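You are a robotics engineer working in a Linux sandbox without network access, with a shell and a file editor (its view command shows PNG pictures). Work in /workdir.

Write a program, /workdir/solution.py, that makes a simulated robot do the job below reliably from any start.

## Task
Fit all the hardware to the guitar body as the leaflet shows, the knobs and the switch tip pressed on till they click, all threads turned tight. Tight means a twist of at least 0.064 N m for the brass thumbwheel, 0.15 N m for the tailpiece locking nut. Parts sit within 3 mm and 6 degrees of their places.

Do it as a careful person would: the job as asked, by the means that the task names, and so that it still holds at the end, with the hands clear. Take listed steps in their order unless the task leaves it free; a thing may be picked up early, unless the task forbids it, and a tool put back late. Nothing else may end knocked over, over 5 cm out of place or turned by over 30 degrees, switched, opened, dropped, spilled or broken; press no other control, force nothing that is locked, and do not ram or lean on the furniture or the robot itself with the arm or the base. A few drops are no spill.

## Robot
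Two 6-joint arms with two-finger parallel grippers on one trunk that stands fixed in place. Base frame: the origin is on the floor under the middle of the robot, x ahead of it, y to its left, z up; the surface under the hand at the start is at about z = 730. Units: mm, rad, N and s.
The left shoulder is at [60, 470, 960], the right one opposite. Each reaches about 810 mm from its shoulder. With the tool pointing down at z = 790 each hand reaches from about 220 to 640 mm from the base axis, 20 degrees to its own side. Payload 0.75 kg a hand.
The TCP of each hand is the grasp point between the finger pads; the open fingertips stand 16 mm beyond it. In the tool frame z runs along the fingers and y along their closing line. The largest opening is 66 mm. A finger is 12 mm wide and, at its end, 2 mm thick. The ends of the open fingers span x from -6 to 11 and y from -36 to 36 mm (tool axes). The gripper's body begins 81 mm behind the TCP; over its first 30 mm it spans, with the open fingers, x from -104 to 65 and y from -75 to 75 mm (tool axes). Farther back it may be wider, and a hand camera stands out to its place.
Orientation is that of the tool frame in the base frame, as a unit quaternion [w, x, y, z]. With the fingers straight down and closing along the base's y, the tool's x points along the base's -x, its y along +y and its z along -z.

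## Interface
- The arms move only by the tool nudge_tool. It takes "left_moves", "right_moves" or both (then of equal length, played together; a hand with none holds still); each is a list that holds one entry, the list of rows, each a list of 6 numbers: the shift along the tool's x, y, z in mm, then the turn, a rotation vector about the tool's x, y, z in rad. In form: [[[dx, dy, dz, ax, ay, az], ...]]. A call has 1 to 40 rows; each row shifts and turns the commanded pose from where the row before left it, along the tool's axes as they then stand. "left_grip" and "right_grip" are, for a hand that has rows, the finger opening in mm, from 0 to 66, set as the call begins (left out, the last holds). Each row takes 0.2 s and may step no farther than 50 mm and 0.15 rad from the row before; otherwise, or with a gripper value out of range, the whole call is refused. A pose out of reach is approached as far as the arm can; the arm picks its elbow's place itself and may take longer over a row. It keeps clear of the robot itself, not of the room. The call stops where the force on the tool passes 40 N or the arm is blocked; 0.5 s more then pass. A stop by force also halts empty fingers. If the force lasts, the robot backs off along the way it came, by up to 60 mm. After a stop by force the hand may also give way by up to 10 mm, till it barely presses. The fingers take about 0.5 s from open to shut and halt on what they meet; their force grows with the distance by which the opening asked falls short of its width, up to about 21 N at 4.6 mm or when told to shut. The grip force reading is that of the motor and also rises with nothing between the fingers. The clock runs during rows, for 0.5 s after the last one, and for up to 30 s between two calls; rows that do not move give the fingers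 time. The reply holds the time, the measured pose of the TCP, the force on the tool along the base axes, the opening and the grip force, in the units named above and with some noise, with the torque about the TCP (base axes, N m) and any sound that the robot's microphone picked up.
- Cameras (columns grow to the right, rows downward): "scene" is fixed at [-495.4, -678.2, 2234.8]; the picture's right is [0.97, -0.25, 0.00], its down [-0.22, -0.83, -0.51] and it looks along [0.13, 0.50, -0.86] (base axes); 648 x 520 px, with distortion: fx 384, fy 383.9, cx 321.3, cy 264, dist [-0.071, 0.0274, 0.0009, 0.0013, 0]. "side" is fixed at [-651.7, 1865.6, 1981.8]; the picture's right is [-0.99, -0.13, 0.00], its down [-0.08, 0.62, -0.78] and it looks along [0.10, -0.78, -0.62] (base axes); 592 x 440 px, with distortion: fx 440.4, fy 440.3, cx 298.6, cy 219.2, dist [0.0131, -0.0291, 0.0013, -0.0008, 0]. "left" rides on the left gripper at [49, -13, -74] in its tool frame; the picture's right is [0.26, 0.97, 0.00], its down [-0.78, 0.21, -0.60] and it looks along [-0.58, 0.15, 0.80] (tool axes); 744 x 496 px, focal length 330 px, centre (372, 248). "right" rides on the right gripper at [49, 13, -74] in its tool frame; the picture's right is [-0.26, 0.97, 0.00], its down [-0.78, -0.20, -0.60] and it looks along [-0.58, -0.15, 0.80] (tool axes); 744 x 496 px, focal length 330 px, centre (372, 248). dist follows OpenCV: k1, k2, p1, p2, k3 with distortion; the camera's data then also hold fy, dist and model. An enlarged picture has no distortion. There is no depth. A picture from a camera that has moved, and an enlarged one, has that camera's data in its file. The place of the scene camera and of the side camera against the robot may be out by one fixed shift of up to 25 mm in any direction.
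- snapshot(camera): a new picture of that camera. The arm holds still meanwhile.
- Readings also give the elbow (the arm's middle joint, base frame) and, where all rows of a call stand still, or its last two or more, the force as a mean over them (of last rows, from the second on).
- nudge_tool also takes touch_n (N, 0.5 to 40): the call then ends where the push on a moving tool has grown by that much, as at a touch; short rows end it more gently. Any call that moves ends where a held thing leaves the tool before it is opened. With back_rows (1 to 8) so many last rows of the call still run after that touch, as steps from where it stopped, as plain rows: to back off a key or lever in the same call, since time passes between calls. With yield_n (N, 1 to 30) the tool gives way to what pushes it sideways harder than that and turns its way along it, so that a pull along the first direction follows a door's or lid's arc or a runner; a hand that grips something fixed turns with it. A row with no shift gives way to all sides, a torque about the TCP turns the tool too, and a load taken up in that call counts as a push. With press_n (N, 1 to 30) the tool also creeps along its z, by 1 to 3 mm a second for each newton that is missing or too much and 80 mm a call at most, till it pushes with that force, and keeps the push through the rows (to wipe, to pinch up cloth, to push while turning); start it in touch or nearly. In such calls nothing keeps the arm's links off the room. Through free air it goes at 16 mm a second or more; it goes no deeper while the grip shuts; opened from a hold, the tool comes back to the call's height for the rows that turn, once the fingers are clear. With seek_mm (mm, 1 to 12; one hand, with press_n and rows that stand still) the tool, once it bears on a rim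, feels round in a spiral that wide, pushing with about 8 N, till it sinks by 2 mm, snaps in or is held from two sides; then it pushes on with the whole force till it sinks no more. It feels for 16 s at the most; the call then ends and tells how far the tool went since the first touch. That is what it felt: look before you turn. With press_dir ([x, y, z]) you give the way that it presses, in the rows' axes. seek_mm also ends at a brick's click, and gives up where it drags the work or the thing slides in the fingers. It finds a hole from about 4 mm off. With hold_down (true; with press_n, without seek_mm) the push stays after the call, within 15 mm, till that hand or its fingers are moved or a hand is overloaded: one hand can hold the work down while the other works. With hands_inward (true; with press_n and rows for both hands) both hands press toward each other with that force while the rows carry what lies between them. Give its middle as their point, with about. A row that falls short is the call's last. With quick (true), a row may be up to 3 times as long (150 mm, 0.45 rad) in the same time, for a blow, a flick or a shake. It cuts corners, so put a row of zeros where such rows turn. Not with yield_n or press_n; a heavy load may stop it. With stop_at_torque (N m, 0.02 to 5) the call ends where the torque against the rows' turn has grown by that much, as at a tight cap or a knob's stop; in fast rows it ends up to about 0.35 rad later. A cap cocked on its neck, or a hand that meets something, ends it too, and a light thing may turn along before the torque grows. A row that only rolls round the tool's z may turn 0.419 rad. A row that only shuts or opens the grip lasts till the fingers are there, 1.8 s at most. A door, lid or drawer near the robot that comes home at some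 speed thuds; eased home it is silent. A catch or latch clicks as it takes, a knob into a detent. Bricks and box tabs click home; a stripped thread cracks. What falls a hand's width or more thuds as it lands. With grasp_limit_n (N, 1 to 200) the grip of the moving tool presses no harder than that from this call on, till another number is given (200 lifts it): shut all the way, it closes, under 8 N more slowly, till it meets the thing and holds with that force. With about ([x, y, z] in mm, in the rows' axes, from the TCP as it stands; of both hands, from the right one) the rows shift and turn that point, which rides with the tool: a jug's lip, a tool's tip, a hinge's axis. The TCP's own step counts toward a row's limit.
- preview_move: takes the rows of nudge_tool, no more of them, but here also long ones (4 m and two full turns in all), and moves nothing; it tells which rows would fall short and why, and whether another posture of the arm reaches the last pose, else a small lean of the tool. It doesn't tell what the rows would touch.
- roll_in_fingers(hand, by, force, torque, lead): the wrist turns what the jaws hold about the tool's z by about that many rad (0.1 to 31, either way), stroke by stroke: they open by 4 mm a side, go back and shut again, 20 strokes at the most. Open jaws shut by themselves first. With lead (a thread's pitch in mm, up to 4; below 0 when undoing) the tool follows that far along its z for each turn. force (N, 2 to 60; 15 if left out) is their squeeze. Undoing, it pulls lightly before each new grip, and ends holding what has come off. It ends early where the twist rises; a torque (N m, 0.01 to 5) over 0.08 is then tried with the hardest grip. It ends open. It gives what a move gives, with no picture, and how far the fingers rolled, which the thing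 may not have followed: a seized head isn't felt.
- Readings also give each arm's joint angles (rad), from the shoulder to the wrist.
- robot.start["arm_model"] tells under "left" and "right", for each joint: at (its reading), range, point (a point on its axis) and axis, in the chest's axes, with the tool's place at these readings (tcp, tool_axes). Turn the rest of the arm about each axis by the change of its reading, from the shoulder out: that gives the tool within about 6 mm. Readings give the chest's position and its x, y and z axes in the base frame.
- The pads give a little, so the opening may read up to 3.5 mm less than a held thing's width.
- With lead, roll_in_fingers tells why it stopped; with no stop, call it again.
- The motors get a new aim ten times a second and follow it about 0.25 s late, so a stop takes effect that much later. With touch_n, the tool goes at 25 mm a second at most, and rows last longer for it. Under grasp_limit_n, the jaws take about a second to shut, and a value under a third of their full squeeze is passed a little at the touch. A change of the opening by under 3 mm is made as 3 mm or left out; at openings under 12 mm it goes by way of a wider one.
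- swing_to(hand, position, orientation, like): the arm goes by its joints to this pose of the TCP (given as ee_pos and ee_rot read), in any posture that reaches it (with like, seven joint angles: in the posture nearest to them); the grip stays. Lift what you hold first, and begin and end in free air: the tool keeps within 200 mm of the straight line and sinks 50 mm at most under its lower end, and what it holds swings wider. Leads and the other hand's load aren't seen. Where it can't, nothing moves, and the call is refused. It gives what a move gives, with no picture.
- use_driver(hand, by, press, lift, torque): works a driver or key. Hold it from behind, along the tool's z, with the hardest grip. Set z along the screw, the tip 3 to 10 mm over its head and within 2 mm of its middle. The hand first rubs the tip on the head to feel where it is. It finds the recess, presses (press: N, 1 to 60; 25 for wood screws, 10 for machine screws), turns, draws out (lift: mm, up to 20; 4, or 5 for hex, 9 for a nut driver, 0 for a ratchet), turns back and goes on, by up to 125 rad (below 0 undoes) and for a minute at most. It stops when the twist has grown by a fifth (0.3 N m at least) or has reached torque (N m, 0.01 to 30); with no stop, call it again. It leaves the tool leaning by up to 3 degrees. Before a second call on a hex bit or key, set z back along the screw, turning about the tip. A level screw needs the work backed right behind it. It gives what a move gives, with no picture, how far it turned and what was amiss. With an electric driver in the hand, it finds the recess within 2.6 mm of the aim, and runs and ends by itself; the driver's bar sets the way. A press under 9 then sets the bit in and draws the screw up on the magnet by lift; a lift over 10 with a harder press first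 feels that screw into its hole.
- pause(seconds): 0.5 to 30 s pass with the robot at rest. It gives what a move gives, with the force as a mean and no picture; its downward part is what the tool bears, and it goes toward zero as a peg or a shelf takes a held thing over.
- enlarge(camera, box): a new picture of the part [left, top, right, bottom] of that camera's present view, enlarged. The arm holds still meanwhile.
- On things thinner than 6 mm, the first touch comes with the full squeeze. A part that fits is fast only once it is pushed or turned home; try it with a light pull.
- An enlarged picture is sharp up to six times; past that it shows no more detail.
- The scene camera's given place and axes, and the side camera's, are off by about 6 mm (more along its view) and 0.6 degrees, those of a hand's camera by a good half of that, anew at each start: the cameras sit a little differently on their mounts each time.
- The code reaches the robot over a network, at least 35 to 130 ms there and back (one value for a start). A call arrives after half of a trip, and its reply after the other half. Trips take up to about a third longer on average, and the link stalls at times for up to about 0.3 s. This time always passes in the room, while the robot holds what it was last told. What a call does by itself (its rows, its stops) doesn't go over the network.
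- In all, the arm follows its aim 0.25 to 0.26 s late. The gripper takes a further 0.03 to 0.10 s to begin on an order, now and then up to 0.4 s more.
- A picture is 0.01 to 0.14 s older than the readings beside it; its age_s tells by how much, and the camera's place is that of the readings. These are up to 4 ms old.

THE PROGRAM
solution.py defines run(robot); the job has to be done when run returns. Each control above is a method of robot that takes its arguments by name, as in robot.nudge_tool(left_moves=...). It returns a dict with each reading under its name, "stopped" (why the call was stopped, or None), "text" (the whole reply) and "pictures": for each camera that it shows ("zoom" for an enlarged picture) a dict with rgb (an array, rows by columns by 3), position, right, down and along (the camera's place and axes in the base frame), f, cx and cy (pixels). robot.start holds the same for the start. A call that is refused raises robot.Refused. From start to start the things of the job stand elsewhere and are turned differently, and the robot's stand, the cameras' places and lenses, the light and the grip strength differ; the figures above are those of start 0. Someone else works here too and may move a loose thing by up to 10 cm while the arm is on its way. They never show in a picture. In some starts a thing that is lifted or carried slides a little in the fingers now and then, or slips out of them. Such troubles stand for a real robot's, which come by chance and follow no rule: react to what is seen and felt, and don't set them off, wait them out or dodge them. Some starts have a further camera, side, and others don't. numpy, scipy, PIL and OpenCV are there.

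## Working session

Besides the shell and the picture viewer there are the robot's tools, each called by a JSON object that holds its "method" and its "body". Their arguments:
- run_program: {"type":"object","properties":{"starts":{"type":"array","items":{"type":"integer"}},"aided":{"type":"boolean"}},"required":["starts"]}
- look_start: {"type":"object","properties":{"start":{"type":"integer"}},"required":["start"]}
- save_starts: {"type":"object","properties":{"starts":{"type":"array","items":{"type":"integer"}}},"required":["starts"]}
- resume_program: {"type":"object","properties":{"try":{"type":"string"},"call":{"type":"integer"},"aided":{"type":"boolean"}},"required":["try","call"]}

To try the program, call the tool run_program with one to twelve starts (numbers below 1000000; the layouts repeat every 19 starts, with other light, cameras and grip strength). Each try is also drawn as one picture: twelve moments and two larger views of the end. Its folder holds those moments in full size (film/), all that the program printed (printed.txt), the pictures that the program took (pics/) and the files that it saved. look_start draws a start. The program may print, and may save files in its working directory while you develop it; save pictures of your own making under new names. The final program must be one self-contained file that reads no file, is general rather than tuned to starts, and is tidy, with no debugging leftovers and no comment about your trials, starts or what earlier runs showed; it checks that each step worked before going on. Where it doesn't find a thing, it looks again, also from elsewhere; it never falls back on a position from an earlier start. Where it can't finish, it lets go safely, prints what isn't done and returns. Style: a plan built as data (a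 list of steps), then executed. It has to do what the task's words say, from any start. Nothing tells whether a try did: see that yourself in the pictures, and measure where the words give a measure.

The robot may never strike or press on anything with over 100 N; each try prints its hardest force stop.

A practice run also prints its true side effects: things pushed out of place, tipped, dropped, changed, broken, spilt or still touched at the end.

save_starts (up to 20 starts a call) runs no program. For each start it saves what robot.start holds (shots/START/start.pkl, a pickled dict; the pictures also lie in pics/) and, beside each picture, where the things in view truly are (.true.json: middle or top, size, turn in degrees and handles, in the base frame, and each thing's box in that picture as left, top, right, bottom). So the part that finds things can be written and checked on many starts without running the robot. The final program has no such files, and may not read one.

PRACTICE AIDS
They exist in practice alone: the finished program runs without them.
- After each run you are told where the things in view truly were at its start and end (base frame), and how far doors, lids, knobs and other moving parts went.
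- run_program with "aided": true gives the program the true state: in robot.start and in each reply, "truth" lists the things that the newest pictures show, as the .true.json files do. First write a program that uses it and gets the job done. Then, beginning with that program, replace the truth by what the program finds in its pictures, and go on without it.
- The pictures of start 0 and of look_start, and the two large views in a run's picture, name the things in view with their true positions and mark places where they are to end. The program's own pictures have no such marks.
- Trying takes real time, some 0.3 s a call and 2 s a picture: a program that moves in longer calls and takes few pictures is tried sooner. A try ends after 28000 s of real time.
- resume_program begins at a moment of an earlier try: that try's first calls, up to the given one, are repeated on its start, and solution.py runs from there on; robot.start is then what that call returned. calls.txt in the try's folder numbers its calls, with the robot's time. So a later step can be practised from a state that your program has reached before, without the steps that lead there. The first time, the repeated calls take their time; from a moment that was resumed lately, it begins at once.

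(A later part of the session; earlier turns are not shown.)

{"method": "run_program", "body": {"starts": [247,249,250,252,253,255,260,264], "aided": true}}

```text
start 247: the program ran to its end; ended at 311 s after 207 calls; force stops 0; side effects: none; picture: runs/033_start247/film.png
truly, at the start (base frame, mm): maple pickup shim middle [339.0, -308.0, 743.0], turned -90.0 degrees; nickel pickup middle [440.0, -308.0, 749.0], turned -90.0 degrees; pickup surround middle [550.0, -308.0, 750.0], turned -90.0 degrees; maple pickup shim middle [329.0, -369.0, 743.0], turned -70.0 degrees; nickel pickup middle [458.0, -469.0, 740.0], turned -104.0 degrees; pickup surround middle [550.0, -384.0, 750.0], turned -90.0 degrees; six-saddle bridge middle [532.0, 240.0, 752.0], turned 0.0 degrees; tailpiece bar middle [578.0, 240.0, 754.0], turned 0.0 degrees; brass thumbwheel middle [482.0, 290.0, 749.0], turned 90.0 degrees; tailpiece locking nut middle [430.0, 278.0, 745.0], turned 90.0 degrees; brass thumbwheel middle [482.0, 238.0, 749.0], turned 90.0 degrees; tailpiece locking nut middle [430.0, 226.0, 745.0], turned 90.0 degrees; white volume knob middle [315.0, 327.0, 743.0], turned -38.0 degrees; white volume knob middle [424.0, 183.0, 746.0], turned 122.0 degrees; black tone knob middle [365.0, 243.0, 746.0], turned 148.0 degrees; black tone knob middle [283.0, 210.0, 746.0], turned -105.0 degrees
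truly, at the end (base frame, mm): maple pickup shim middle [339.0, -308.0, 743.0], turned -90.0 degrees; nickel pickup middle [440.0, -308.0, 749.0], turned -90.0 degrees; pickup surround middle [550.0, -308.0, 750.0], turned -90.0 degrees; maple pickup shim middle [329.0, -369.0, 743.0], turned -70.0 degrees; nickel pickup middle [458.0, -469.0, 740.0], turned -104.0 degrees; pickup surround middle [550.0, -384.0, 750.0], turned -90.0 degrees; six-saddle bridge middle [532.0, 240.0, 752.0], turned 0.0 degrees; tailpiece bar middle [578.0, 240.0, 754.0], turned 0.0 degrees; brass thumbwheel middle [482.0, 290.0, 749.0], turned 90.0 degrees; tailpiece locking nut middle [430.0, 278.0, 745.0], turned 90.0 degrees; brass thumbwheel middle [482.0, 238.0, 749.0], turned 90.0 degrees; tailpiece locking nut middle [430.0, 226.0, 745.0], turned 90.0 degrees; white volume knob middle [315.0, 327.0, 742.0], turned -39.0 degrees; white volume knob middle [357.0, -18.0, 791.0], turned 136.0 degrees; black tone knob middle [365.0, 243.0, 746.0], turned 147.0 degrees; black tone knob middle [283.0, 210.0, 746.0], turned -105.0 degrees
switch tip at (88, -134): _me() got an unexpected keyword argument 'leeway'
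switch tip at (88, -134): _me() got an unexpected keyword argument 'leeway'
switch tip at (88, -134): _me() got an unexpected keyword argument 'leeway'
switch tip at (88, -134): _me() got an unexpected keyword argument 'leeway'
SKIPPED switch tip at (88, -134)
white knob at (-92, 32): _me() got an unexpected keyword argument 'leeway'
white knob at (-92, 32): _me() got an unexpected keyword argument 'leeway'
white knob at (-92, 32): _me() got an unexpected keyword argument 'leeway'
white knob at (-92, 32): _me() got an unexpected keyword argument 'leeway'
SKIPPED white knob at (-92, 32)
ended 
rss 209 calls 207 pics 58 t 311.4 real 299 cpu 39

start 249: the program ran to its end; ended at 1039 s after 791 calls; force stops 0; side effects: none; picture: runs/033_start249/film.png
truly, at the start (base frame, mm): maple pickup shim middle [389.0, -258.0, 743.0], turned -90.0 degrees; nickel pickup middle [490.0, -258.0, 749.0], turned -90.0 degrees; pickup surround middle [600.0, -258.0, 750.0], turned -90.0 degrees; maple pickup shim middle [321.0, -371.0, 740.0], turned 0.0 degrees; nickel pickup middle [508.0, -362.0, 749.0], turned -147.0 degrees; pickup surround middle [600.0, -334.0, 750.0], turned -90.0 degrees; six-saddle bridge middle [582.0, 290.0, 752.0], turned 0.0 degrees; tailpiece bar middle [628.0, 290.0, 754.0], turned 0.0 degrees; brass thumbwheel middle [532.0, 340.0, 749.0], turned 90.0 degrees; tailpiece locking nut middle [480.0, 328.0, 745.0], turned 90.0 degrees; brass thumbwheel middle [532.0, 288.0, 749.0], turned 90.0 degrees; tailpiece locking nut middle [480.0, 276.0, 745.0], turned 90.0 degrees; white volume knob middle [418.0, 381.0, 742.0], turned 102.0 degrees; white volume knob middle [437.0, 330.0, 746.0], turned -62.0 degrees; black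 tone knob middle [373.0, 250.0, 746.0], turned -141.0 degrees; black tone knob middle [425.0, 230.0, 746.0], turned -85.0 degrees
truly, at the end (base frame, mm): maple pickup shim middle [390.0, -257.0, 743.0], turned -90.0 degrees; nickel pickup middle [491.0, -257.0, 749.0], turned -90.0 degrees; pickup surround middle [601.0, -257.0, 750.0], turned -90.0 degrees; maple pickup shim middle [318.0, -371.0, 739.0], turned 0.0 degrees; nickel pickup middle [509.0, -361.0, 749.0], turned -147.0 degrees; pickup surround middle [601.0, -333.0, 750.0], turned -90.0 degrees; six-saddle bridge middle [582.0, 291.0, 752.0], turned 0.0 degrees; tailpiece bar middle [628.0, 291.0, 754.0], turned 0.0 degrees; brass thumbwheel middle [532.0, 341.0, 749.0], turned 90.0 degrees; brass thumbwheel middle [532.0, 289.0, 749.0], turned 90.0 degrees; white volume knob middle [418.0, 382.0, 741.0], turned 105.0 degrees; white volume knob middle [408.0, 33.0, 791.0], turned 16.0 degrees; black tone knob middle [373.0, 251.0, 746.0], turned -141.0 degrees; black tone knob middle [425.0, 231.0, 746.0], turned -85.0 degrees; switch tip middle [433.0, -321.0, 746.0], turned 66.0 degrees; sunburst guitar body middle [500.0, 1.0, 771.0], turned -90.0 degrees
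switch tip at (88, -134): the switch tip doesn't go into its place
switch tip at (88, -134): the switch tip doesn't go into its place
switch tip at (88, -134): the switch tip doesn't go into its place
switch tip at (88, -134): the switch tip doesn't go into its place
SKIPPED switch tip at (88, -134)
white knob at (-92, 32): _me() got an unexpected keyword argument 'leeway'
white knob at (-92, 32): _me() got an unexpected keyword argument 'leeway'
white knob at (-92, 32): _me() got an unexpected keyword argument 'leeway'
white knob at (-92, 32): _me() got an unexpected keyword argument 'leeway'
SKIPPED white knob at (-92, 32)
ended 
rss 241 calls 791 pics 128 t 1039.3 real 1366 cpu 47

start 250: the program ran to its end; ended at 3360 s after 1457 calls; force stops 0; side effects: none; picture: runs/033_start250/film.png
truly, at the start (base frame, mm): maple pickup shim middle [419.0, -261.0, 743.0], turned 122.0 degrees; nickel pickup middle [540.0, -258.0, 749.0], turned -90.0 degrees; pickup surround middle [650.0, -258.0, 750.0], turned -90.0 degrees; maple pickup shim middle [428.0, -351.0, 743.0], turned -32.0 degrees; nickel pickup middle [540.0, -334.0, 749.0], turned -90.0 degrees; pickup surround middle [650.0, -334.0, 750.0], turned -90.0 degrees; six-saddle bridge middle [632.0, 290.0, 752.0], turned 0.0 degrees; tailpiece bar middle [678.0, 290.0, 754.0], turned 0.0 degrees; brass thumbwheel middle [582.0, 340.0, 749.0], turned 90.0 degrees; tailpiece locking nut middle [530.0, 328.0, 745.0], turned 90.0 degrees; brass thumbwheel middle [582.0, 288.0, 749.0], turned 90.0 degrees; tailpiece locking nut middle [530.0, 276.0, 745.0], turned 90.0 degrees; white volume knob middle [369.0, 193.0, 742.0], turned -102.0 degrees; white volume knob middle [420.0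, 255.0, 746.0], turned -18.0 degrees; black tone knob middle [472.0, 234.0, 746.0], turned 132.0 degrees; black tone knob middle [487.0, 388.0, 737.0], turned 178.0 degrees
truly, at the end (base frame, mm): maple pickup shim middle [419.0, -261.0, 743.0], turned 122.0 degrees; nickel pickup middle [540.0, -258.0, 749.0], turned -90.0 degrees; pickup surround middle [650.0, -258.0, 750.0], turned -90.0 degrees; maple pickup shim middle [428.0, -351.0, 743.0], turned -32.0 degrees; nickel pickup middle [540.0, -334.0, 749.0], turned -90.0 degrees; pickup surround middle [650.0, -334.0, 750.0], turned -90.0 degrees; six-saddle bridge middle [632.0, 290.0, 752.0], turned 0.0 degrees; tailpiece bar middle [678.0, 290.0, 754.0], turned 0.0 degrees; white volume knob middle [369.0, 193.0, 742.0], turned -103.0 degrees; white volume knob middle [420.0, 255.0, 746.0], turned -18.0 degrees; black tone knob middle [472.0, 234.0, 746.0], turned 132.0 degrees; black tone knob middle [487.0, 388.0, 737.0], turned 178.0 degrees; white power plug middle [682.0, -514.0, 736.0], turned 91.0 degrees; yellow power plug middle [643.0, -549.0, 736.0], turned 92.0 degrees; teal job board middle [544.0, 0.0, 740.0], turned -90.0 degrees; red patch plug middle [764.0, -502.0, 737.0], turned 96.0 degrees
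truly, parts that move: mailer left inner wall turns from 90 (shut) to 0 (open) degrees: -0 at the start, -0 to -0 on the way, -0 at the end; mailer left front ear turns from 90 (shut) to 0 (open) degrees: -0 at the start, -0 to -0 on the way, -0 at the end; mailer left outer wall turns from 90 (shut) to 0 (open) degrees: -0 at the start, -0 to -0 on the way, -0 at the end; mailer front wall turns from 90 (shut) to 0 (open) degrees: 0 at the start, 0 to 0 on the way, 0 at the end; mailer right front ear turns from 90 (shut) to 0 (open) degrees: -0 at the start, -0 to -0 on the way, -0 at the end; mailer right outer wall turns from 90 (shut) to 0 (open) degrees: -0 at the start, -0 to -0 on the way, -0 at the end
switch tip at (88, -134): _me() got an unexpected keyword argument 'leeway'
switch tip at (88, -134): the switch tip at (88, -134) isn't to be seen there
switch tip at (88, -134): the switch tip isn't at [36. 38. 51.]
ended time
rss 281 calls 1457 pics 554 t 3360.4 real 2405 cpu 617

start 252: the program ran to its end; ended at 405 s after 237 calls; force stops 0; side effects: none; picture: runs/033_start252/film.png
truly, at the start (base frame, mm): maple pickup shim middle [389.0, -308.0, 743.0], turned -90.0 degrees; nickel pickup middle [490.0, -308.0, 749.0], turned -90.0 degrees; pickup surround middle [600.0, -308.0, 750.0], turned -90.0 degrees; maple pickup shim middle [339.0, -414.0, 743.0], turned 79.0 degrees; nickel pickup middle [628.0, -453.0, 740.0], turned -93.0 degrees; pickup surround middle [600.0, -384.0, 750.0], turned -90.0 degrees; six-saddle bridge middle [582.0, 240.0, 752.0], turned 0.0 degrees; tailpiece bar middle [628.0, 240.0, 754.0], turned 0.0 degrees; brass thumbwheel middle [532.0, 290.0, 749.0], turned 90.0 degrees; tailpiece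 locking nut middle [484.0, 335.0, 739.0], turned -1.0 degrees; brass thumbwheel middle [532.0, 238.0, 749.0], turned 90.0 degrees; tailpiece locking nut middle [480.0, 226.0, 745.0], turned 90.0 degrees; white volume knob middle [331.0, 310.0, 746.0], turned -176.0 degrees; white volume knob middle [403.0, 286.0, 746.0], turned 119.0 degrees; black tone knob middle [414.0, 336.0, 737.0], turned -79.0 degrees; black tone knob middle [334.0, 218.0, 746.0], turned 56.0 degrees
truly, at the end (base frame, mm): maple pickup shim middle [389.0, -308.0, 743.0], turned -90.0 degrees; nickel pickup middle [490.0, -308.0, 749.0], turned -90.0 degrees; pickup surround middle [600.0, -308.0, 750.0], turned -90.0 degrees; maple pickup shim middle [339.0, -414.0, 743.0], turned 79.0 degrees; nickel pickup middle [628.0, -453.0, 740.0], turned -93.0 degrees; pickup surround middle [600.0, -384.0, 750.0], turned -90.0 degrees; six-saddle bridge middle [582.0, 240.0, 752.0], turned 0.0 degrees; tailpiece bar middle [628.0, 240.0, 754.0], turned 0.0 degrees; white volume knob middle [331.0, 310.0, 746.0], turned -176.0 degrees; white volume knob middle [407.0, -18.0, 791.0], turned -19.0 degrees; black tone knob middle [414.0, 336.0, 737.0], turned -79.0 degrees; black tone knob middle [334.0, 218.0, 746.0], turned 56.0 degrees; sunburst guitar body middle [499.0, -50.0, 771.0], turned -90.0 degrees; teal job board middle [494.0, -50.0, 740.0], turned -90.0 degrees; mailer front wall middle [393.0, -50.0, 525.0], turned to 0.0 degrees (shut 90.0, open 0.0); mailer left front ear middle [394.0, 58.0, 525.0], turned to -0.0 degrees (shut 90.0, open 0.0)
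truly, parts that move: mailer left front ear turns from 90 (shut) to 0 (open) degrees: -0 at the start, -0 to -0 on the way, -0 at the end; mailer front wall turns from 90 (shut) to 0 (open) degrees: 0 at the start, 0 to 0 on the way, 0 at the end; mailer right front ear turns from 90 (shut) to 0 (open) degrees: -0 at the start, -0 to -0 on the way, -0 at the end
switch tip at (88, -134): _me() got an unexpected keyword argument 'leeway'
switch tip at (88, -134): _me() got an unexpected keyword argument 'leeway'
switch tip at (88, -134): _me() got an unexpected keyword argument 'leeway'
switch tip at (88, -134): _me() got an unexpected keyword argument 'leeway'
SKIPPED switch tip at (88, -134)
white knob at (-92, 32): the knob isn't at [-96. 336.   7.]
white knob at (-92, 32): _me() got an unexpected keyword argument 'leeway'
white knob at (-92, 32): _me() got an unexpected keyword argument 'leeway'
white knob at (-92, 32): _me() got an unexpected keyword argument 'leeway'
SKIPPED white knob at (-92, 32)
ended 
rss 210 calls 237 pics 65 t 404.9 real 364 cpu 46

start 253: the program ran to its end; ended at 391 s after 212 calls; force stops 0; side effects: none; picture: runs/033_start253/film.png
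truly, at the start (base frame, mm): maple pickup shim middle [358.0, -273.0, 743.0], turned 16.0 degrees; nickel pickup middle [453.0, -260.0, 749.0], turned -63.0 degrees; pickup surround middle [550.0, -258.0, 750.0], turned -90.0 degrees; maple pickup shim middle [351.0, -361.0, 743.0], turned -127.0 degrees; nickel pickup middle [451.0, -388.0, 745.0], turned 88.0 degrees; pickup surround middle [550.0, -334.0, 750.0], turned -90.0 degrees; six-saddle bridge middle [532.0, 290.0, 752.0], turned 0.0 degrees; tailpiece bar middle [578.0, 290.0, 754.0], turned 0.0 degrees; brass thumbwheel middle [482.0, 340.0, 749.0], turned 90.0 degrees; tailpiece locking nut middle [443.0, 332.0, 745.0], turned -151.0 degrees; brass thumbwheel middle [482.0, 288.0, 749.0], turned 90.0 degrees; tailpiece locking nut middle [430.0, 276.0, 745.0], turned 90.0 degrees; white volume knob middle [302.0, 340.0, 746.0], turned 71.0 degrees; white volume knob middle [269.0, 215.0, 742.0], turned -98.0 degrees; black tone knob middle [480.0, 387.0, 737.0], turned 93.0 degrees; black tone knob middle [373.0, 388.0, 737.0], turned 63.0 degrees
truly, at the end (base frame, mm): 
switch tip at (88, -134): the fingers meet something on their way down
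switch tip at (88, -134): the fingers meet something on their way down
switch tip at (88, -134): the fingers meet something on their way down
switch tip at (88, -134): the fingers don't get down
SKIPPED switch tip at (88, -134)
white knob at (-92, 32): _me() got an unexpected keyword argument 'leeway'
white knob at (-92, 32): _me() got an unexpected keyword argument 'leeway'
white knob at (-92, 32): _me() got an unexpected keyword argument 'leeway'
white knob at (-92, 32): _me() got an unexpected keyword argument 'leeway'
SKIPPED white knob at (-92, 32)
ended 
rss 229 calls 212 pics 47 t 391.4 real 335 cpu 84

start 255: the program ran to its end; ended at 436 s after 274 calls; force stops 0; side effects: none; picture: runs/033_start255/film.png
truly, at the start (base frame, mm): maple pickup shim middle [439.0, -258.0, 743.0], turned -90.0 degrees; nickel pickup middle [540.0, -258.0, 749.0], turned -90.0 degrees; pickup surround middle [650.0, -258.0, 750.0], turned -90.0 degrees; maple pickup shim middle [386.0, -360.0, 743.0], turned -157.0 degrees; nickel pickup middle [540.0, -334.0, 749.0], turned -90.0 degrees; pickup surround middle [650.0, -334.0, 750.0], turned -90.0 degrees; six-saddle bridge middle [632.0, 290.0, 752.0], turned 0.0 degrees; tailpiece bar middle [678.0, 290.0, 754.0], turned 0.0 degrees; brass thumbwheel middle [582.0, 340.0, 749.0], turned 90.0 degrees; tailpiece locking nut middle [530.0, 328.0, 745.0], turned 90.0 degrees; brass thumbwheel middle [582.0, 288.0, 749.0], turned 90.0 degrees; tailpiece locking nut middle [530.0, 276.0, 745.0], turned 90.0 degrees; white volume knob middle [420.0, 337.0, 746.0], turned -123.0 degrees; white volume knob middle [552.0, 390.0, 737.0], turned 141.0 degrees; black tone knob middle [382.0, 384.0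, 737.0], turned -20.0 degrees; black tone knob middle [365.0, 287.0, 737.0], turned -70.0 degrees
truly, at the end (base frame, mm): maple pickup shim middle [439.0, -258.0, 743.0], turned -90.0 degrees; nickel pickup middle [540.0, -258.0, 749.0], turned -90.0 degrees; pickup surround middle [650.0, -258.0, 750.0], turned -90.0 degrees; maple pickup shim middle [386.0, -360.0, 743.0], turned -157.0 degrees; nickel pickup middle [540.0, -334.0, 749.0], turned -90.0 degrees; pickup surround middle [650.0, -334.0, 750.0], turned -90.0 degrees; six-saddle bridge middle [632.0, 290.0, 752.0], turned 0.0 degrees; tailpiece bar middle [678.0, 290.0, 754.0], turned 0.0 degrees; white volume knob middle [457.0, 32.0, 791.0], turned 119.0 degrees; white volume knob middle [552.0, 390.0, 737.0], turned 141.0 degrees; black tone knob middle [382.0, 384.0, 737.0], turned -20.0 degrees; black tone knob middle [365.0, 287.0, 737.0], turned -70.0 degrees; switch tip middle [637.0, -134.0, 795.0], turned -138.0 degrees; sunburst guitar body middle [549.0, 0.0, 771.0], turned -90.0 degrees; teal job board middle [544.0, 0.0, 740.0], turned -90.0 degrees; mailer front wall middle [443.0, 0.0, 525.0], turned to 0.0 degrees (shut 90.0, open 0.0)
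truly, parts that move: mailer left front ear turns from 90 (shut) to 0 (open) degrees: -0 at the start, -0 to -0 on the way, -0 at the end; mailer front wall turns from 90 (shut) to 0 (open) degrees: 0 at the start, 0 to 0 on the way, 0 at the end
switch tip at (88, -134): _me() got an unexpected keyword argument 'leeway'
switch tip at (88, -134): _me() got an unexpected keyword argument 'leeway'
switch tip at (88, -134): _me() got an unexpected keyword argument 'leeway'
switch tip at (88, -134): the switch tip at (88, -134) isn't to be seen there
SKIPPED switch tip at (88, -134)
white knob at (-92, 32): _me() got an unexpected keyword argument 'leeway'
white knob at (-92, 32): _me() got an unexpected keyword argument 'leeway'
white knob at (-92, 32): _me() got an unexpected keyword argument 'leeway'
white knob at (-92, 32): _me() got an unexpected keyword argument 'leeway'
SKIPPED white knob at (-92, 32)
ended 
rss 207 calls 274 pics 82 t 435.9 real 377 cpu 42

start 260: the program ran to its end; ended at 1149 s after 548 calls; force stops 0; side effects: none; picture: runs/033_start260/film.png
truly, at the start (base frame, mm): maple pickup shim middle [389.0, -158.0, 743.0], turned -90.0 degrees; nickel pickup middle [490.0, -158.0, 749.0], turned -90.0 degrees; pickup surround middle [600.0, -158.0, 750.0], turned -90.0 degrees; maple pickup shim middle [341.0, -241.0, 743.0], turned 149.0 degrees; nickel pickup middle [487.0, -277.0, 747.0], turned 83.0 degrees; pickup surround middle [600.0, -234.0, 750.0], turned -90.0 degrees; six-saddle bridge middle [582.0, 390.0, 752.0], turned 0.0 degrees; tailpiece bar middle [628.0, 390.0, 754.0], turned 0.0 degrees; brass thumbwheel middle [532.0, 440.0, 749.0], turned 90.0 degrees; tailpiece locking nut middle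 [480.0, 428.0, 745.0], turned 90.0 degrees; brass thumbwheel middle [532.0, 388.0, 749.0], turned 90.0 degrees; tailpiece locking nut middle [480.0, 464.0, 745.0], turned -137.0 degrees; white volume knob middle [376.0, 357.0, 746.0], turned -47.0 degrees; white volume knob middle [311.0, 394.0, 737.0], turned 24.0 degrees; black tone knob middle [312.0, 289.0, 737.0], turned 37.0 degrees; black tone knob middle [371.0, 435.0, 746.0], turned -112.0 degrees
truly, at the end (base frame, mm): maple pickup shim middle [389.0, -158.0, 743.0], turned -90.0 degrees; nickel pickup middle [490.0, -158.0, 749.0], turned -90.0 degrees; maple pickup shim middle [341.0, -241.0, 743.0], turned 149.0 degrees; nickel pickup middle [487.0, -278.0, 747.0], turned 84.0 degrees; pickup surround middle [600.0, -234.0, 750.0], turned -90.0 degrees; six-saddle bridge middle [582.0, 390.0, 752.0], turned 0.0 degrees; tailpiece bar middle [628.0, 390.0, 754.0], turned 0.0 degrees; tailpiece locking nut middle [480.0, 428.0, 745.0], turned 90.0 degrees; white volume knob middle [407.0, 132.0, 791.0], turned -58.0 degrees; white volume knob middle [311.0, 394.0, 737.0], turned 24.0 degrees; black tone knob middle [312.0, 289.0, 737.0], turned 37.0 degrees; black tone knob middle [371.0, 435.0, 746.0], turned -112.0 degrees; sunburst guitar body middle [499.0, 100.0, 771.0], turned -90.0 degrees; teal job board middle [494.0, 100.0, 740.0], turned -90.0 degrees; mailer front wall middle [393.0, 100.0, 525.0], turned to 0.0 degrees (shut 90.0, open 0.0); mailer left inner wall middle [476.0, 289.0, 525.0], turned to -0.0 degrees (shut 90.0, open 0.0)
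truly, parts that move: mailer front wall turns from 90 (shut) to 0 (open) degrees: 0 at the start, 0 to 0 on the way, 0 at the end; mailer left inner wall turns from 90 (shut) to 0 (open) degrees: -0 at the start, -0 to -0 on the way, -0 at the end
switch tip at (88, -134): the switch tip at (88, -134) isn't to be seen there
switch tip at (88, -134): the switch tip isn't at [12. 25. 47.]
switch tip at (88, -134): no switch tip is to be found
SKIPPED switch tip at (88, -134)
white knob at (-92, 32): _me() got an unexpected keyword argument 'leeway'
white knob at (-92, 32): _me() got an unexpected keyword argument 'leeway'
white knob at (-92, 32): _me() got an unexpected keyword argument 'leeway'
white knob at (-92, 32): _me() got an unexpected keyword argument 'leeway'
SKIPPED white knob at (-92, 32)
ended 
rss 266 calls 548 pics 186 t 1149.2 real 947 cpu 225

start 264: the program ran to its end; ended at 325 s after 209 calls; force stops 0; side effects: none; picture: runs/033_start264/film.png
truly, at the start (base frame, mm): maple pickup shim middle [439.0, -158.0, 743.0], turned -90.0 degrees; nickel pickup middle [540.0, -158.0, 749.0], turned -90.0 degrees; pickup surround middle [650.0, -158.0, 750.0], turned -90.0 degrees; maple pickup shim middle [392.0, -286.0, 740.0], turned -52.0 degrees; nickel pickup middle [562.0, -304.0, 740.0], turned 66.0 degrees; pickup surround middle [650.0, -234.0, 750.0], turned -90.0 degrees; six-saddle bridge middle [632.0, 390.0, 752.0], turned 0.0 degrees; tailpiece bar middle [678.0, 390.0, 754.0], turned 0.0 degrees; brass thumbwheel middle [582.0, 440.0, 749.0], turned 90.0 degrees; tailpiece locking nut middle [530.0, 428.0, 745.0], turned 90.0 degrees; brass thumbwheel middle [582.0, 388.0, 749.0], turned 90.0 degrees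; tailpiece locking nut middle [546.0, 367.0, 745.0], turned 175.0 degrees; white volume knob middle [476.0, 365.0, 746.0], turned -14.0 degrees; white volume knob middle [365.0, 330.0, 737.0], turned -77.0 degrees; black tone knob middle [423.0, 351.0, 746.0], turned 156.0 degrees; black tone knob middle [370.0, 422.0, 742.0], turned 176.0 degrees
truly, at the end (base frame, mm): maple pickup shim middle [439.0, -158.0, 743.0], turned -90.0 degrees; nickel pickup middle [540.0, -158.0, 749.0], turned -90.0 degrees; pickup surround middle [650.0, -158.0, 750.0], turned -90.0 degrees; maple pickup shim middle [392.0, -286.0, 740.0], turned -52.0 degrees; nickel pickup middle [562.0, -304.0, 740.0], turned 66.0 degrees; pickup surround middle [650.0, -234.0, 750.0], turned -90.0 degrees; six-saddle bridge middle [632.0, 390.0, 752.0], turned 0.0 degrees; tailpiece bar middle [678.0, 390.0, 754.0], turned 0.0 degrees; tailpiece locking nut middle [530.0, 428.0, 745.0], turned 90.0 degrees; white volume knob middle [476.0, 365.0, 746.0], turned -14.0 degrees; white volume knob middle [457.0, 132.0, 791.0], turned -80.0 degrees; black tone knob middle [423.0, 351.0, 746.0], turned 156.0 degrees; black tone knob middle [370.0, 422.0, 742.0], turned 176.0 degrees; sunburst guitar body middle [549.0, 100.0, 771.0], turned -90.0 degrees; teal job board middle [544.0, 100.0, 740.0], turned -90.0 degrees; mailer front wall middle [443.0, 100.0, 525.0], turned to 0.0 degrees (shut 90.0, open 0.0)
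truly, parts that move: mailer left inner wall turns from 90 (shut) to 0 (open) degrees: -0 at the start, -0 to -0 on the way, -0 at the end; mailer front wall turns from 90 (shut) to 0 (open) degrees: 0 at the start, 0 to 0 on the way, 0 at the end; mailer left front ear turns from 90 (shut) to 0 (open) degrees: -0 at the start, -0 to -0 on the way, -0 at the end; mailer left outer wall turns from 90 (shut) to 0 (open) degrees: -0 at the start, -0 to -0 on the way, -0 at the end; mailer right front ear turns from 90 (shut) to 0 (open) degrees: -0 at the start, -0 to -0 on the way, -0 at the end
switch tip at (88, -134): _me() got an unexpected keyword argument 'leeway'
switch tip at (88, -134): _me() got an unexpected keyword argument 'leeway'
switch tip at (88, -134): _me() got an unexpected keyword argument 'leeway'
switch tip at (88, -134): _me() got an unexpected keyword argument 'leeway'
SKIPPED switch tip at (88, -134)
white knob at (-92, 32): _me() got an unexpected keyword argument 'leeway'
white knob at (-92, 32): _me() got an unexpected keyword argument 'leeway'
white knob at (-92, 32): _me() got an unexpected keyword argument 'leeway'
white knob at (-92, 32): _me() got an unexpected keyword argument 'leeway'
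SKIPPED white knob at (-92, 32)
ended 
rss 210 calls 209 pics 58 t 325.4 real 327 cpu 37
```

```bash
cd /workdir; ls src dev; wc -l src/*; cat dev/y1.py
```

```text
dev:
D2.pkl
G0.pkl
G1.pkl
M0.pkl
TRUTH.pkl
ba0.py
ba1.py
ba2.py
base0.py
body.py
body2.py
boot.py
build.sh
c2.py
c3.py
c4.py
calls.py
cm.py
crops.py
d.sh
det.py
devlog.py
dr.py
dr2.py
dyn.py
finger.py
finger2.py
fl.py
gm.py
gm2.py
gmodel.py
hs.py
ke.py
kin0.py
lib.py
load.py
m.py
mech.py
mont.py
outline.txt
pdims.py
pl.py
plot.py
rl.py
sid.py
sid2.py
sl.py
state_R.pkl
state_pickup.pkl
state_shim.pkl
state_wheel1.pkl
state_wheel2.pkl
state_wheel3.pkl
t1.py
t2.py
t3.py
t4.py
tq.py
tq2.py
truth.py
v8.pkl
x1.py
x10.py
x2.py
x3.py
x4.py
x5.py
x6.py
x7.py
x8.py
x9.py
y1.py
yaw.py

src:
a_geometry.py
b_edges.py
c_shapes.py
d_arm.py
e_bench.py
f_sight.py
g_travel.py
h_find.py
i_grasp.py
j_handle.py
k_job.py
   121 src/a_geometry.py
   195 src/b_edges.py
   182 src/c_shapes.py
   342 src/d_arm.py
    82 src/e_bench.py
    91 src/f_sight.py
   132 src/g_travel.py
   246 src/h_find.py
   183 src/i_grasp.py
   263 src/j_handle.py
   296 src/k_job.py
  2133 total
VERBOSE = False
def r1(v, n=1): return np.round(np.asarray(v, float), n).tolist()
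def tl(T): return int(round(np.degrees(np.arccos(np.clip(-T[2,2],-1,1)))*(1 if T[2,0]<0 else -1)))
ROB = []
def say(*a): print(f'[{ROB[0].n} {ROB[0].t:.0f}s]', *a, file=DETAIL, flush=True)
DETAIL = open('detail.txt', 'a')
def over(name, z, kind, T): overlay(f'{z.pic:03d}{name}', z, [(moved(kind.edges(apply(inverse(T), z.T[:3,3]), .25), T), (0,255,0), None)])
def tr(kind):
    rep = next((e[4] for e in LOG[::-1] if e[0] == 'call'), {}); a = ARMS[0]
    if not rep.get('truth') or kind is None: return ''
    c = CENTRE[START % 19]; p = held_at(a)[:2, 3] if a.held else a.tool[:2, 3]
    t = [(norm(np.array(t['centre'][:2]) - c - p), t) for t in rep['truth'] if kind.name in t['name']]
    if not t: return 'T-'
    t = min(t, key=lambda x: x[0])[1]
    return 'T%s t%d' % (r1(np.array(t['centre']) - (*c, 739 + (kind.height + kind.crown) / 2)), t['tilt'])
CENTRE = {k: v for ks, v in [((0,), (449,-50)), ((1,4,10,14,18), (449,50)), ((2,), (499,0)), ((3,8,9), (549,0)), ((5,), (499,-50)), ((6,11,12,15), (449,0)), ((7,), (449,100)), ((13,), (499,100)), ((16,), (499,50)), ((17,), (549,100))] for k in ks}
ARMS = [None]; KIND = [None]; START = int(os.getcwd().split('start')[1].split('_')[0])
def wrapf(name, after=None, before=None, cls=None):
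    f = getattr(cls, name) if cls else globals()[name]
    def g(*a, **k):
        b = before(*a, **k) if before else None
        r = f(*a, **k)
        if after: after(r, b, *a, **k)
        return r
    setattr(cls, name, g) if cls else globals().__setitem__(name, g)
def _ch(r, b, arm):
    z, f = r; d = gap(b, arm.held.T); say('  hold', r1(d[:3]), r1(np.degrees(d[3:])), 'sup %.2f' % f.support, 'w', arm.opening, 'p', z.pic, r1(held_at(arm)[:3, 3]), tr(arm.held.kind)); over('hold', z, arm.held.kind, f.T)
wrapf('check_hold', _ch, lambda arm: arm.held.T.copy())
def _fp(r, b, views, kind, T, ground, reaches):
    if reaches[0] == 10: say('  seen', kind.name, r1(r.middle), r1(r.T[:3,2],2), 'merit %.2f' % r.merit, 'p', views[0].pic); over('seen', views[0], kind, r.T)
wrapf('fit_part', _fp)
def _id(r, b, views, middle, g):
    say('  identify', r1(middle), '->', r.colour, r.kind.name, r1(r.middle), r1(r.T[:3,2],2), '%.2f' % r.merit, [s and round(float(s),2) for s in hole_signs(views, r)])
    for v in views: over('id', v, r.kind, r.T)
wrapf('identify', _id)
wrapf('pick', None, lambda route, bench, part: say(' PICK', part.kind.name, r1(part.middle), route.arm.side, 'tilt', tl(route.tool), 'cost %.1f' % route.cost))
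wrapf('set_down', None, lambda arm, bench, T: say(' STAGE', r1(T[:3,3]), r1(T[:3,2],2), 'tilt', tl(T @ inverse(arm.held.T))))
wrapf('insert', None, lambda arm, bench, T, *e: say(' INSERT', 'tilt', tl(T @ inverse(arm.held.T))))
wrapf('reach', lambda r, b, arm, T, about=PAD, *a, **k: say('  reach', r1(apply(arm.tool, about) - apply(T, about)), 'n', ROB[0].n - b), lambda *a, **k: ROB[0].n)
wrapf('bring', lambda r, b, arm, T, *a, **k: say('   bring', r1(T[:3,3]), 'miss', r1(held_at(arm)[:3,3] - T[:3,3]), 'z %.1f' % held_at(arm)[2,3], 'Fz %.0f' % arm.force[2], 'CLICK' * arm.clicks, tr(KIND[0])))
_send0 = Arm.send
def _press(arm, forces, about, *more):
    def send(a, aims, *x, **k):
        _send0(a, aims, *x, **k); say('   press', r1(forces[min(n[0], len(forces) - 1)]), r1(apply(arm.tool, about)), 'F', r1(arm.force,0), 'CLICK' * arm.clicks, tr(KIND[0])); n[0] += 1
    n = [0]; arm.send = send.__get__(arm)
    try: _press0(arm, forces, about, *more)
    finally: del arm.send
_press0 = Arm.press; Arm.press = _press
def _me(r, b, job, step, part):
    z, f, off = job.dev; say('  measure', r1(off[:3]), r1(np.degrees(off[3:])), 'sup %.2f' % f.support, r, 'p', z.pic, tr(KIND[0])); over('meas', z, part.kind, f.T)
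wrapf('measure', _me, cls=Job)
wrapf('tamp', lambda r, b, job, part, point, *force: say('  tamp', r1(point), '-> %.1f' % r), cls=Job)
wrapf('search', lambda r, b, job, *a: say(' SEARCH', [(p.kind.name[-5:], r1(p.middle,0), round(float(p.merit),2)) for p in job.bench.parts if p not in b], 'missing', [k.name for k,_ in job.missing()]), lambda job, *a: list(job.bench.parts), cls=Job)
wrapf('stroke', lambda r, b, *a: say(' STROKE', r[0].side, 'tilt', tl(r[1][0]), 'deg', 7.5 * (len(r[1]) - 1)))
def _fit(job, step): say('STEP', step); keep_state(job); KIND[0] = step.kind
def keep_state(job): _P(open(f'state{ROB[0].n}.pkl', 'wb')).dump(job)
wrapf('fit', None, _fit, cls=Job)
class Done(BaseException): pass
TROUBLES = []
_fit0 = Job.fit
def _fit3(job, step):
    try: return _fit0(job, step)
    except Exception as e:
        say('RECOVER', e if isinstance(e, Trouble) else traceback.format_exc(limit=-3)); TROUBLES.append((step, e)); raise
Job.fit = _fit3
_recover0 = Job.recover
def _recover(job):
    try: _recover0(job)
    except Exception: say('RECOVER FAILED', traceback.format_exc(limit=-2)); raise
    step, e = TROUBLES[-1]
    if sum(s is step for s, _ in TROUBLES) >= MAXT or 'to be found' in str(e): raise Skip
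Job.recover = _recover
class Skip(BaseException): pass
GROUPS = [(0,1,2), (3,5,7), (4,6,8), (9,10,11), (12,), (13,), (14,), (15,), (16,)]
_attempt0 = Job.attempt
def _attempt(job, step):
    try: return _attempt0(job, step)
    except Skip:
        g = [PLAN[k] for g in GROUPS for k in g if any(PLAN[n] is step for n in g)]
        job.left_to_do[1:] = [s for s in job.left_to_do[1:] if not any(s is x for x in g)]
        print('SKIPPED', step); say('SKIPPED', step); return True
Job.attempt = _attempt
MAXT = 4
def _guard(arm, *a, **k):
    ARMS[0] = arm
    if time.time() - T0 > CAP or os.path.exists('/workdir/STOP'): raise Done('time')
T0, CAP = time.time(), 2400 if START < 1000 else 6300
wrapf('send', None, _guard, cls=Arm)
def _ga(r, b, s):
    v, f = s.dev; say('   gauge %.1f -> %.1f' % (b, s.z), r1(f.T[:3,3] - (*s.step.place, 0)), 'sup %.2f' % f.support, 'p', v.pic, tr(KIND[0]))
    if f.support < 0.6: over('gauge', v, s.step.kind, f.T)
wrapf('gauge', _ga, lambda s: s.z, cls=Screwing)
def yaw(s):
    rep = next((e[4] for e in LOG[::-1] if e[0] == 'call'), {})
    t = [t for t in rep.get('truth', []) if s.step.kind.name in t['name'] and norm(np.array(t['centre'][:2]) - CENTRE[START % 19] - s.step.place) < 12]
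    return 'yaw %d' % t[0]['yaw'] if t else ''
def _st(s, lift): say('   stroke', s.notch, 'z %.1f' % s.z, 'pad', r1(apply(s.arm.tool, PAD) - apply(s.at(s.notch), PAD)), 'tw %.2f' % s.arm.twist, yaw(s)) if lift < 2 else 0
wrapf('turn_back', None, _st, cls=Screwing)
wrapf('wring', lambda r, b, s: say('   wring', [int(100 * t) for t in s.devtwists[2:]], 'pad', r1(apply(s.arm.tool, PAD) - apply(s.at(s.notch), PAD)), yaw(s)), cls=Screwing)
wrapf('work', lambda r, b, s: say('   screwed', r, yaw(s)), cls=Screwing)
def _rd(r, b, arm, reply):
    h = reply['text'].partition('heard')[2].split('\n')[0]
    if h: say('   HEARD', h[:80])
wrapf('read', _rd, cls=Arm)
_look2 = look
def look(arm, bench, search=False):
    T = arm.tool; v = _look2(arm, bench, search); d = gap(T, arm.tool)
    say('  look', arm.side[0], 'GB'[not arm.on_guitar], 'p', v.pic, [('%.2f' % f.support, f.count) for f, *_ in v.fits], r1(d[:3]), 'slide', r1(arm.error[21:] * (1, 1, 57.3)), '' if v.located else 'NOT LOCATED'); return v
_print = print
def print(*a, **k):
    if 'file' not in k and str(a[0]).startswith('  look'): return
    _print(*a, **k)
SUBSETS = [range(17), (0,1,2), (9,10,11), (16,12), (3,4,5,6,7,8)]
def _fit2(job, step):
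    if len(PLAN) - len(job.left_to_do) >= job.count: raise Done
wrapf('fit', None, _fit2, cls=Job)
def run(robot):
    ROB.append(Tap(robot)); s = START; t0 = time.time()
    sub = list(SUBSETS[(s // 19) % 5 if s < 1000 else 0])
    try:
        job = Job(ROB[0], [PLAN[k] for k in sub + [k for k in range(17) if k not in sub]]); job.count = len(sub); job.work()
        print('left:', [str(x) for x in job.left_to_do][:2])
    except Done as e: print('ended', e)
    except Exception: traceback.print_exc(limit=-3, file=__import__('sys').stdout)
    print('rss', __import__('resource').getrusage(0).ru_maxrss // 1024, 'calls', ROB[0].n, 'pics', ROB[0].pic, 't', ROB[0].t, 'real %.0f' % (time.time() - t0), 'cpu %.0f' % time.process_time()); save_log()
```

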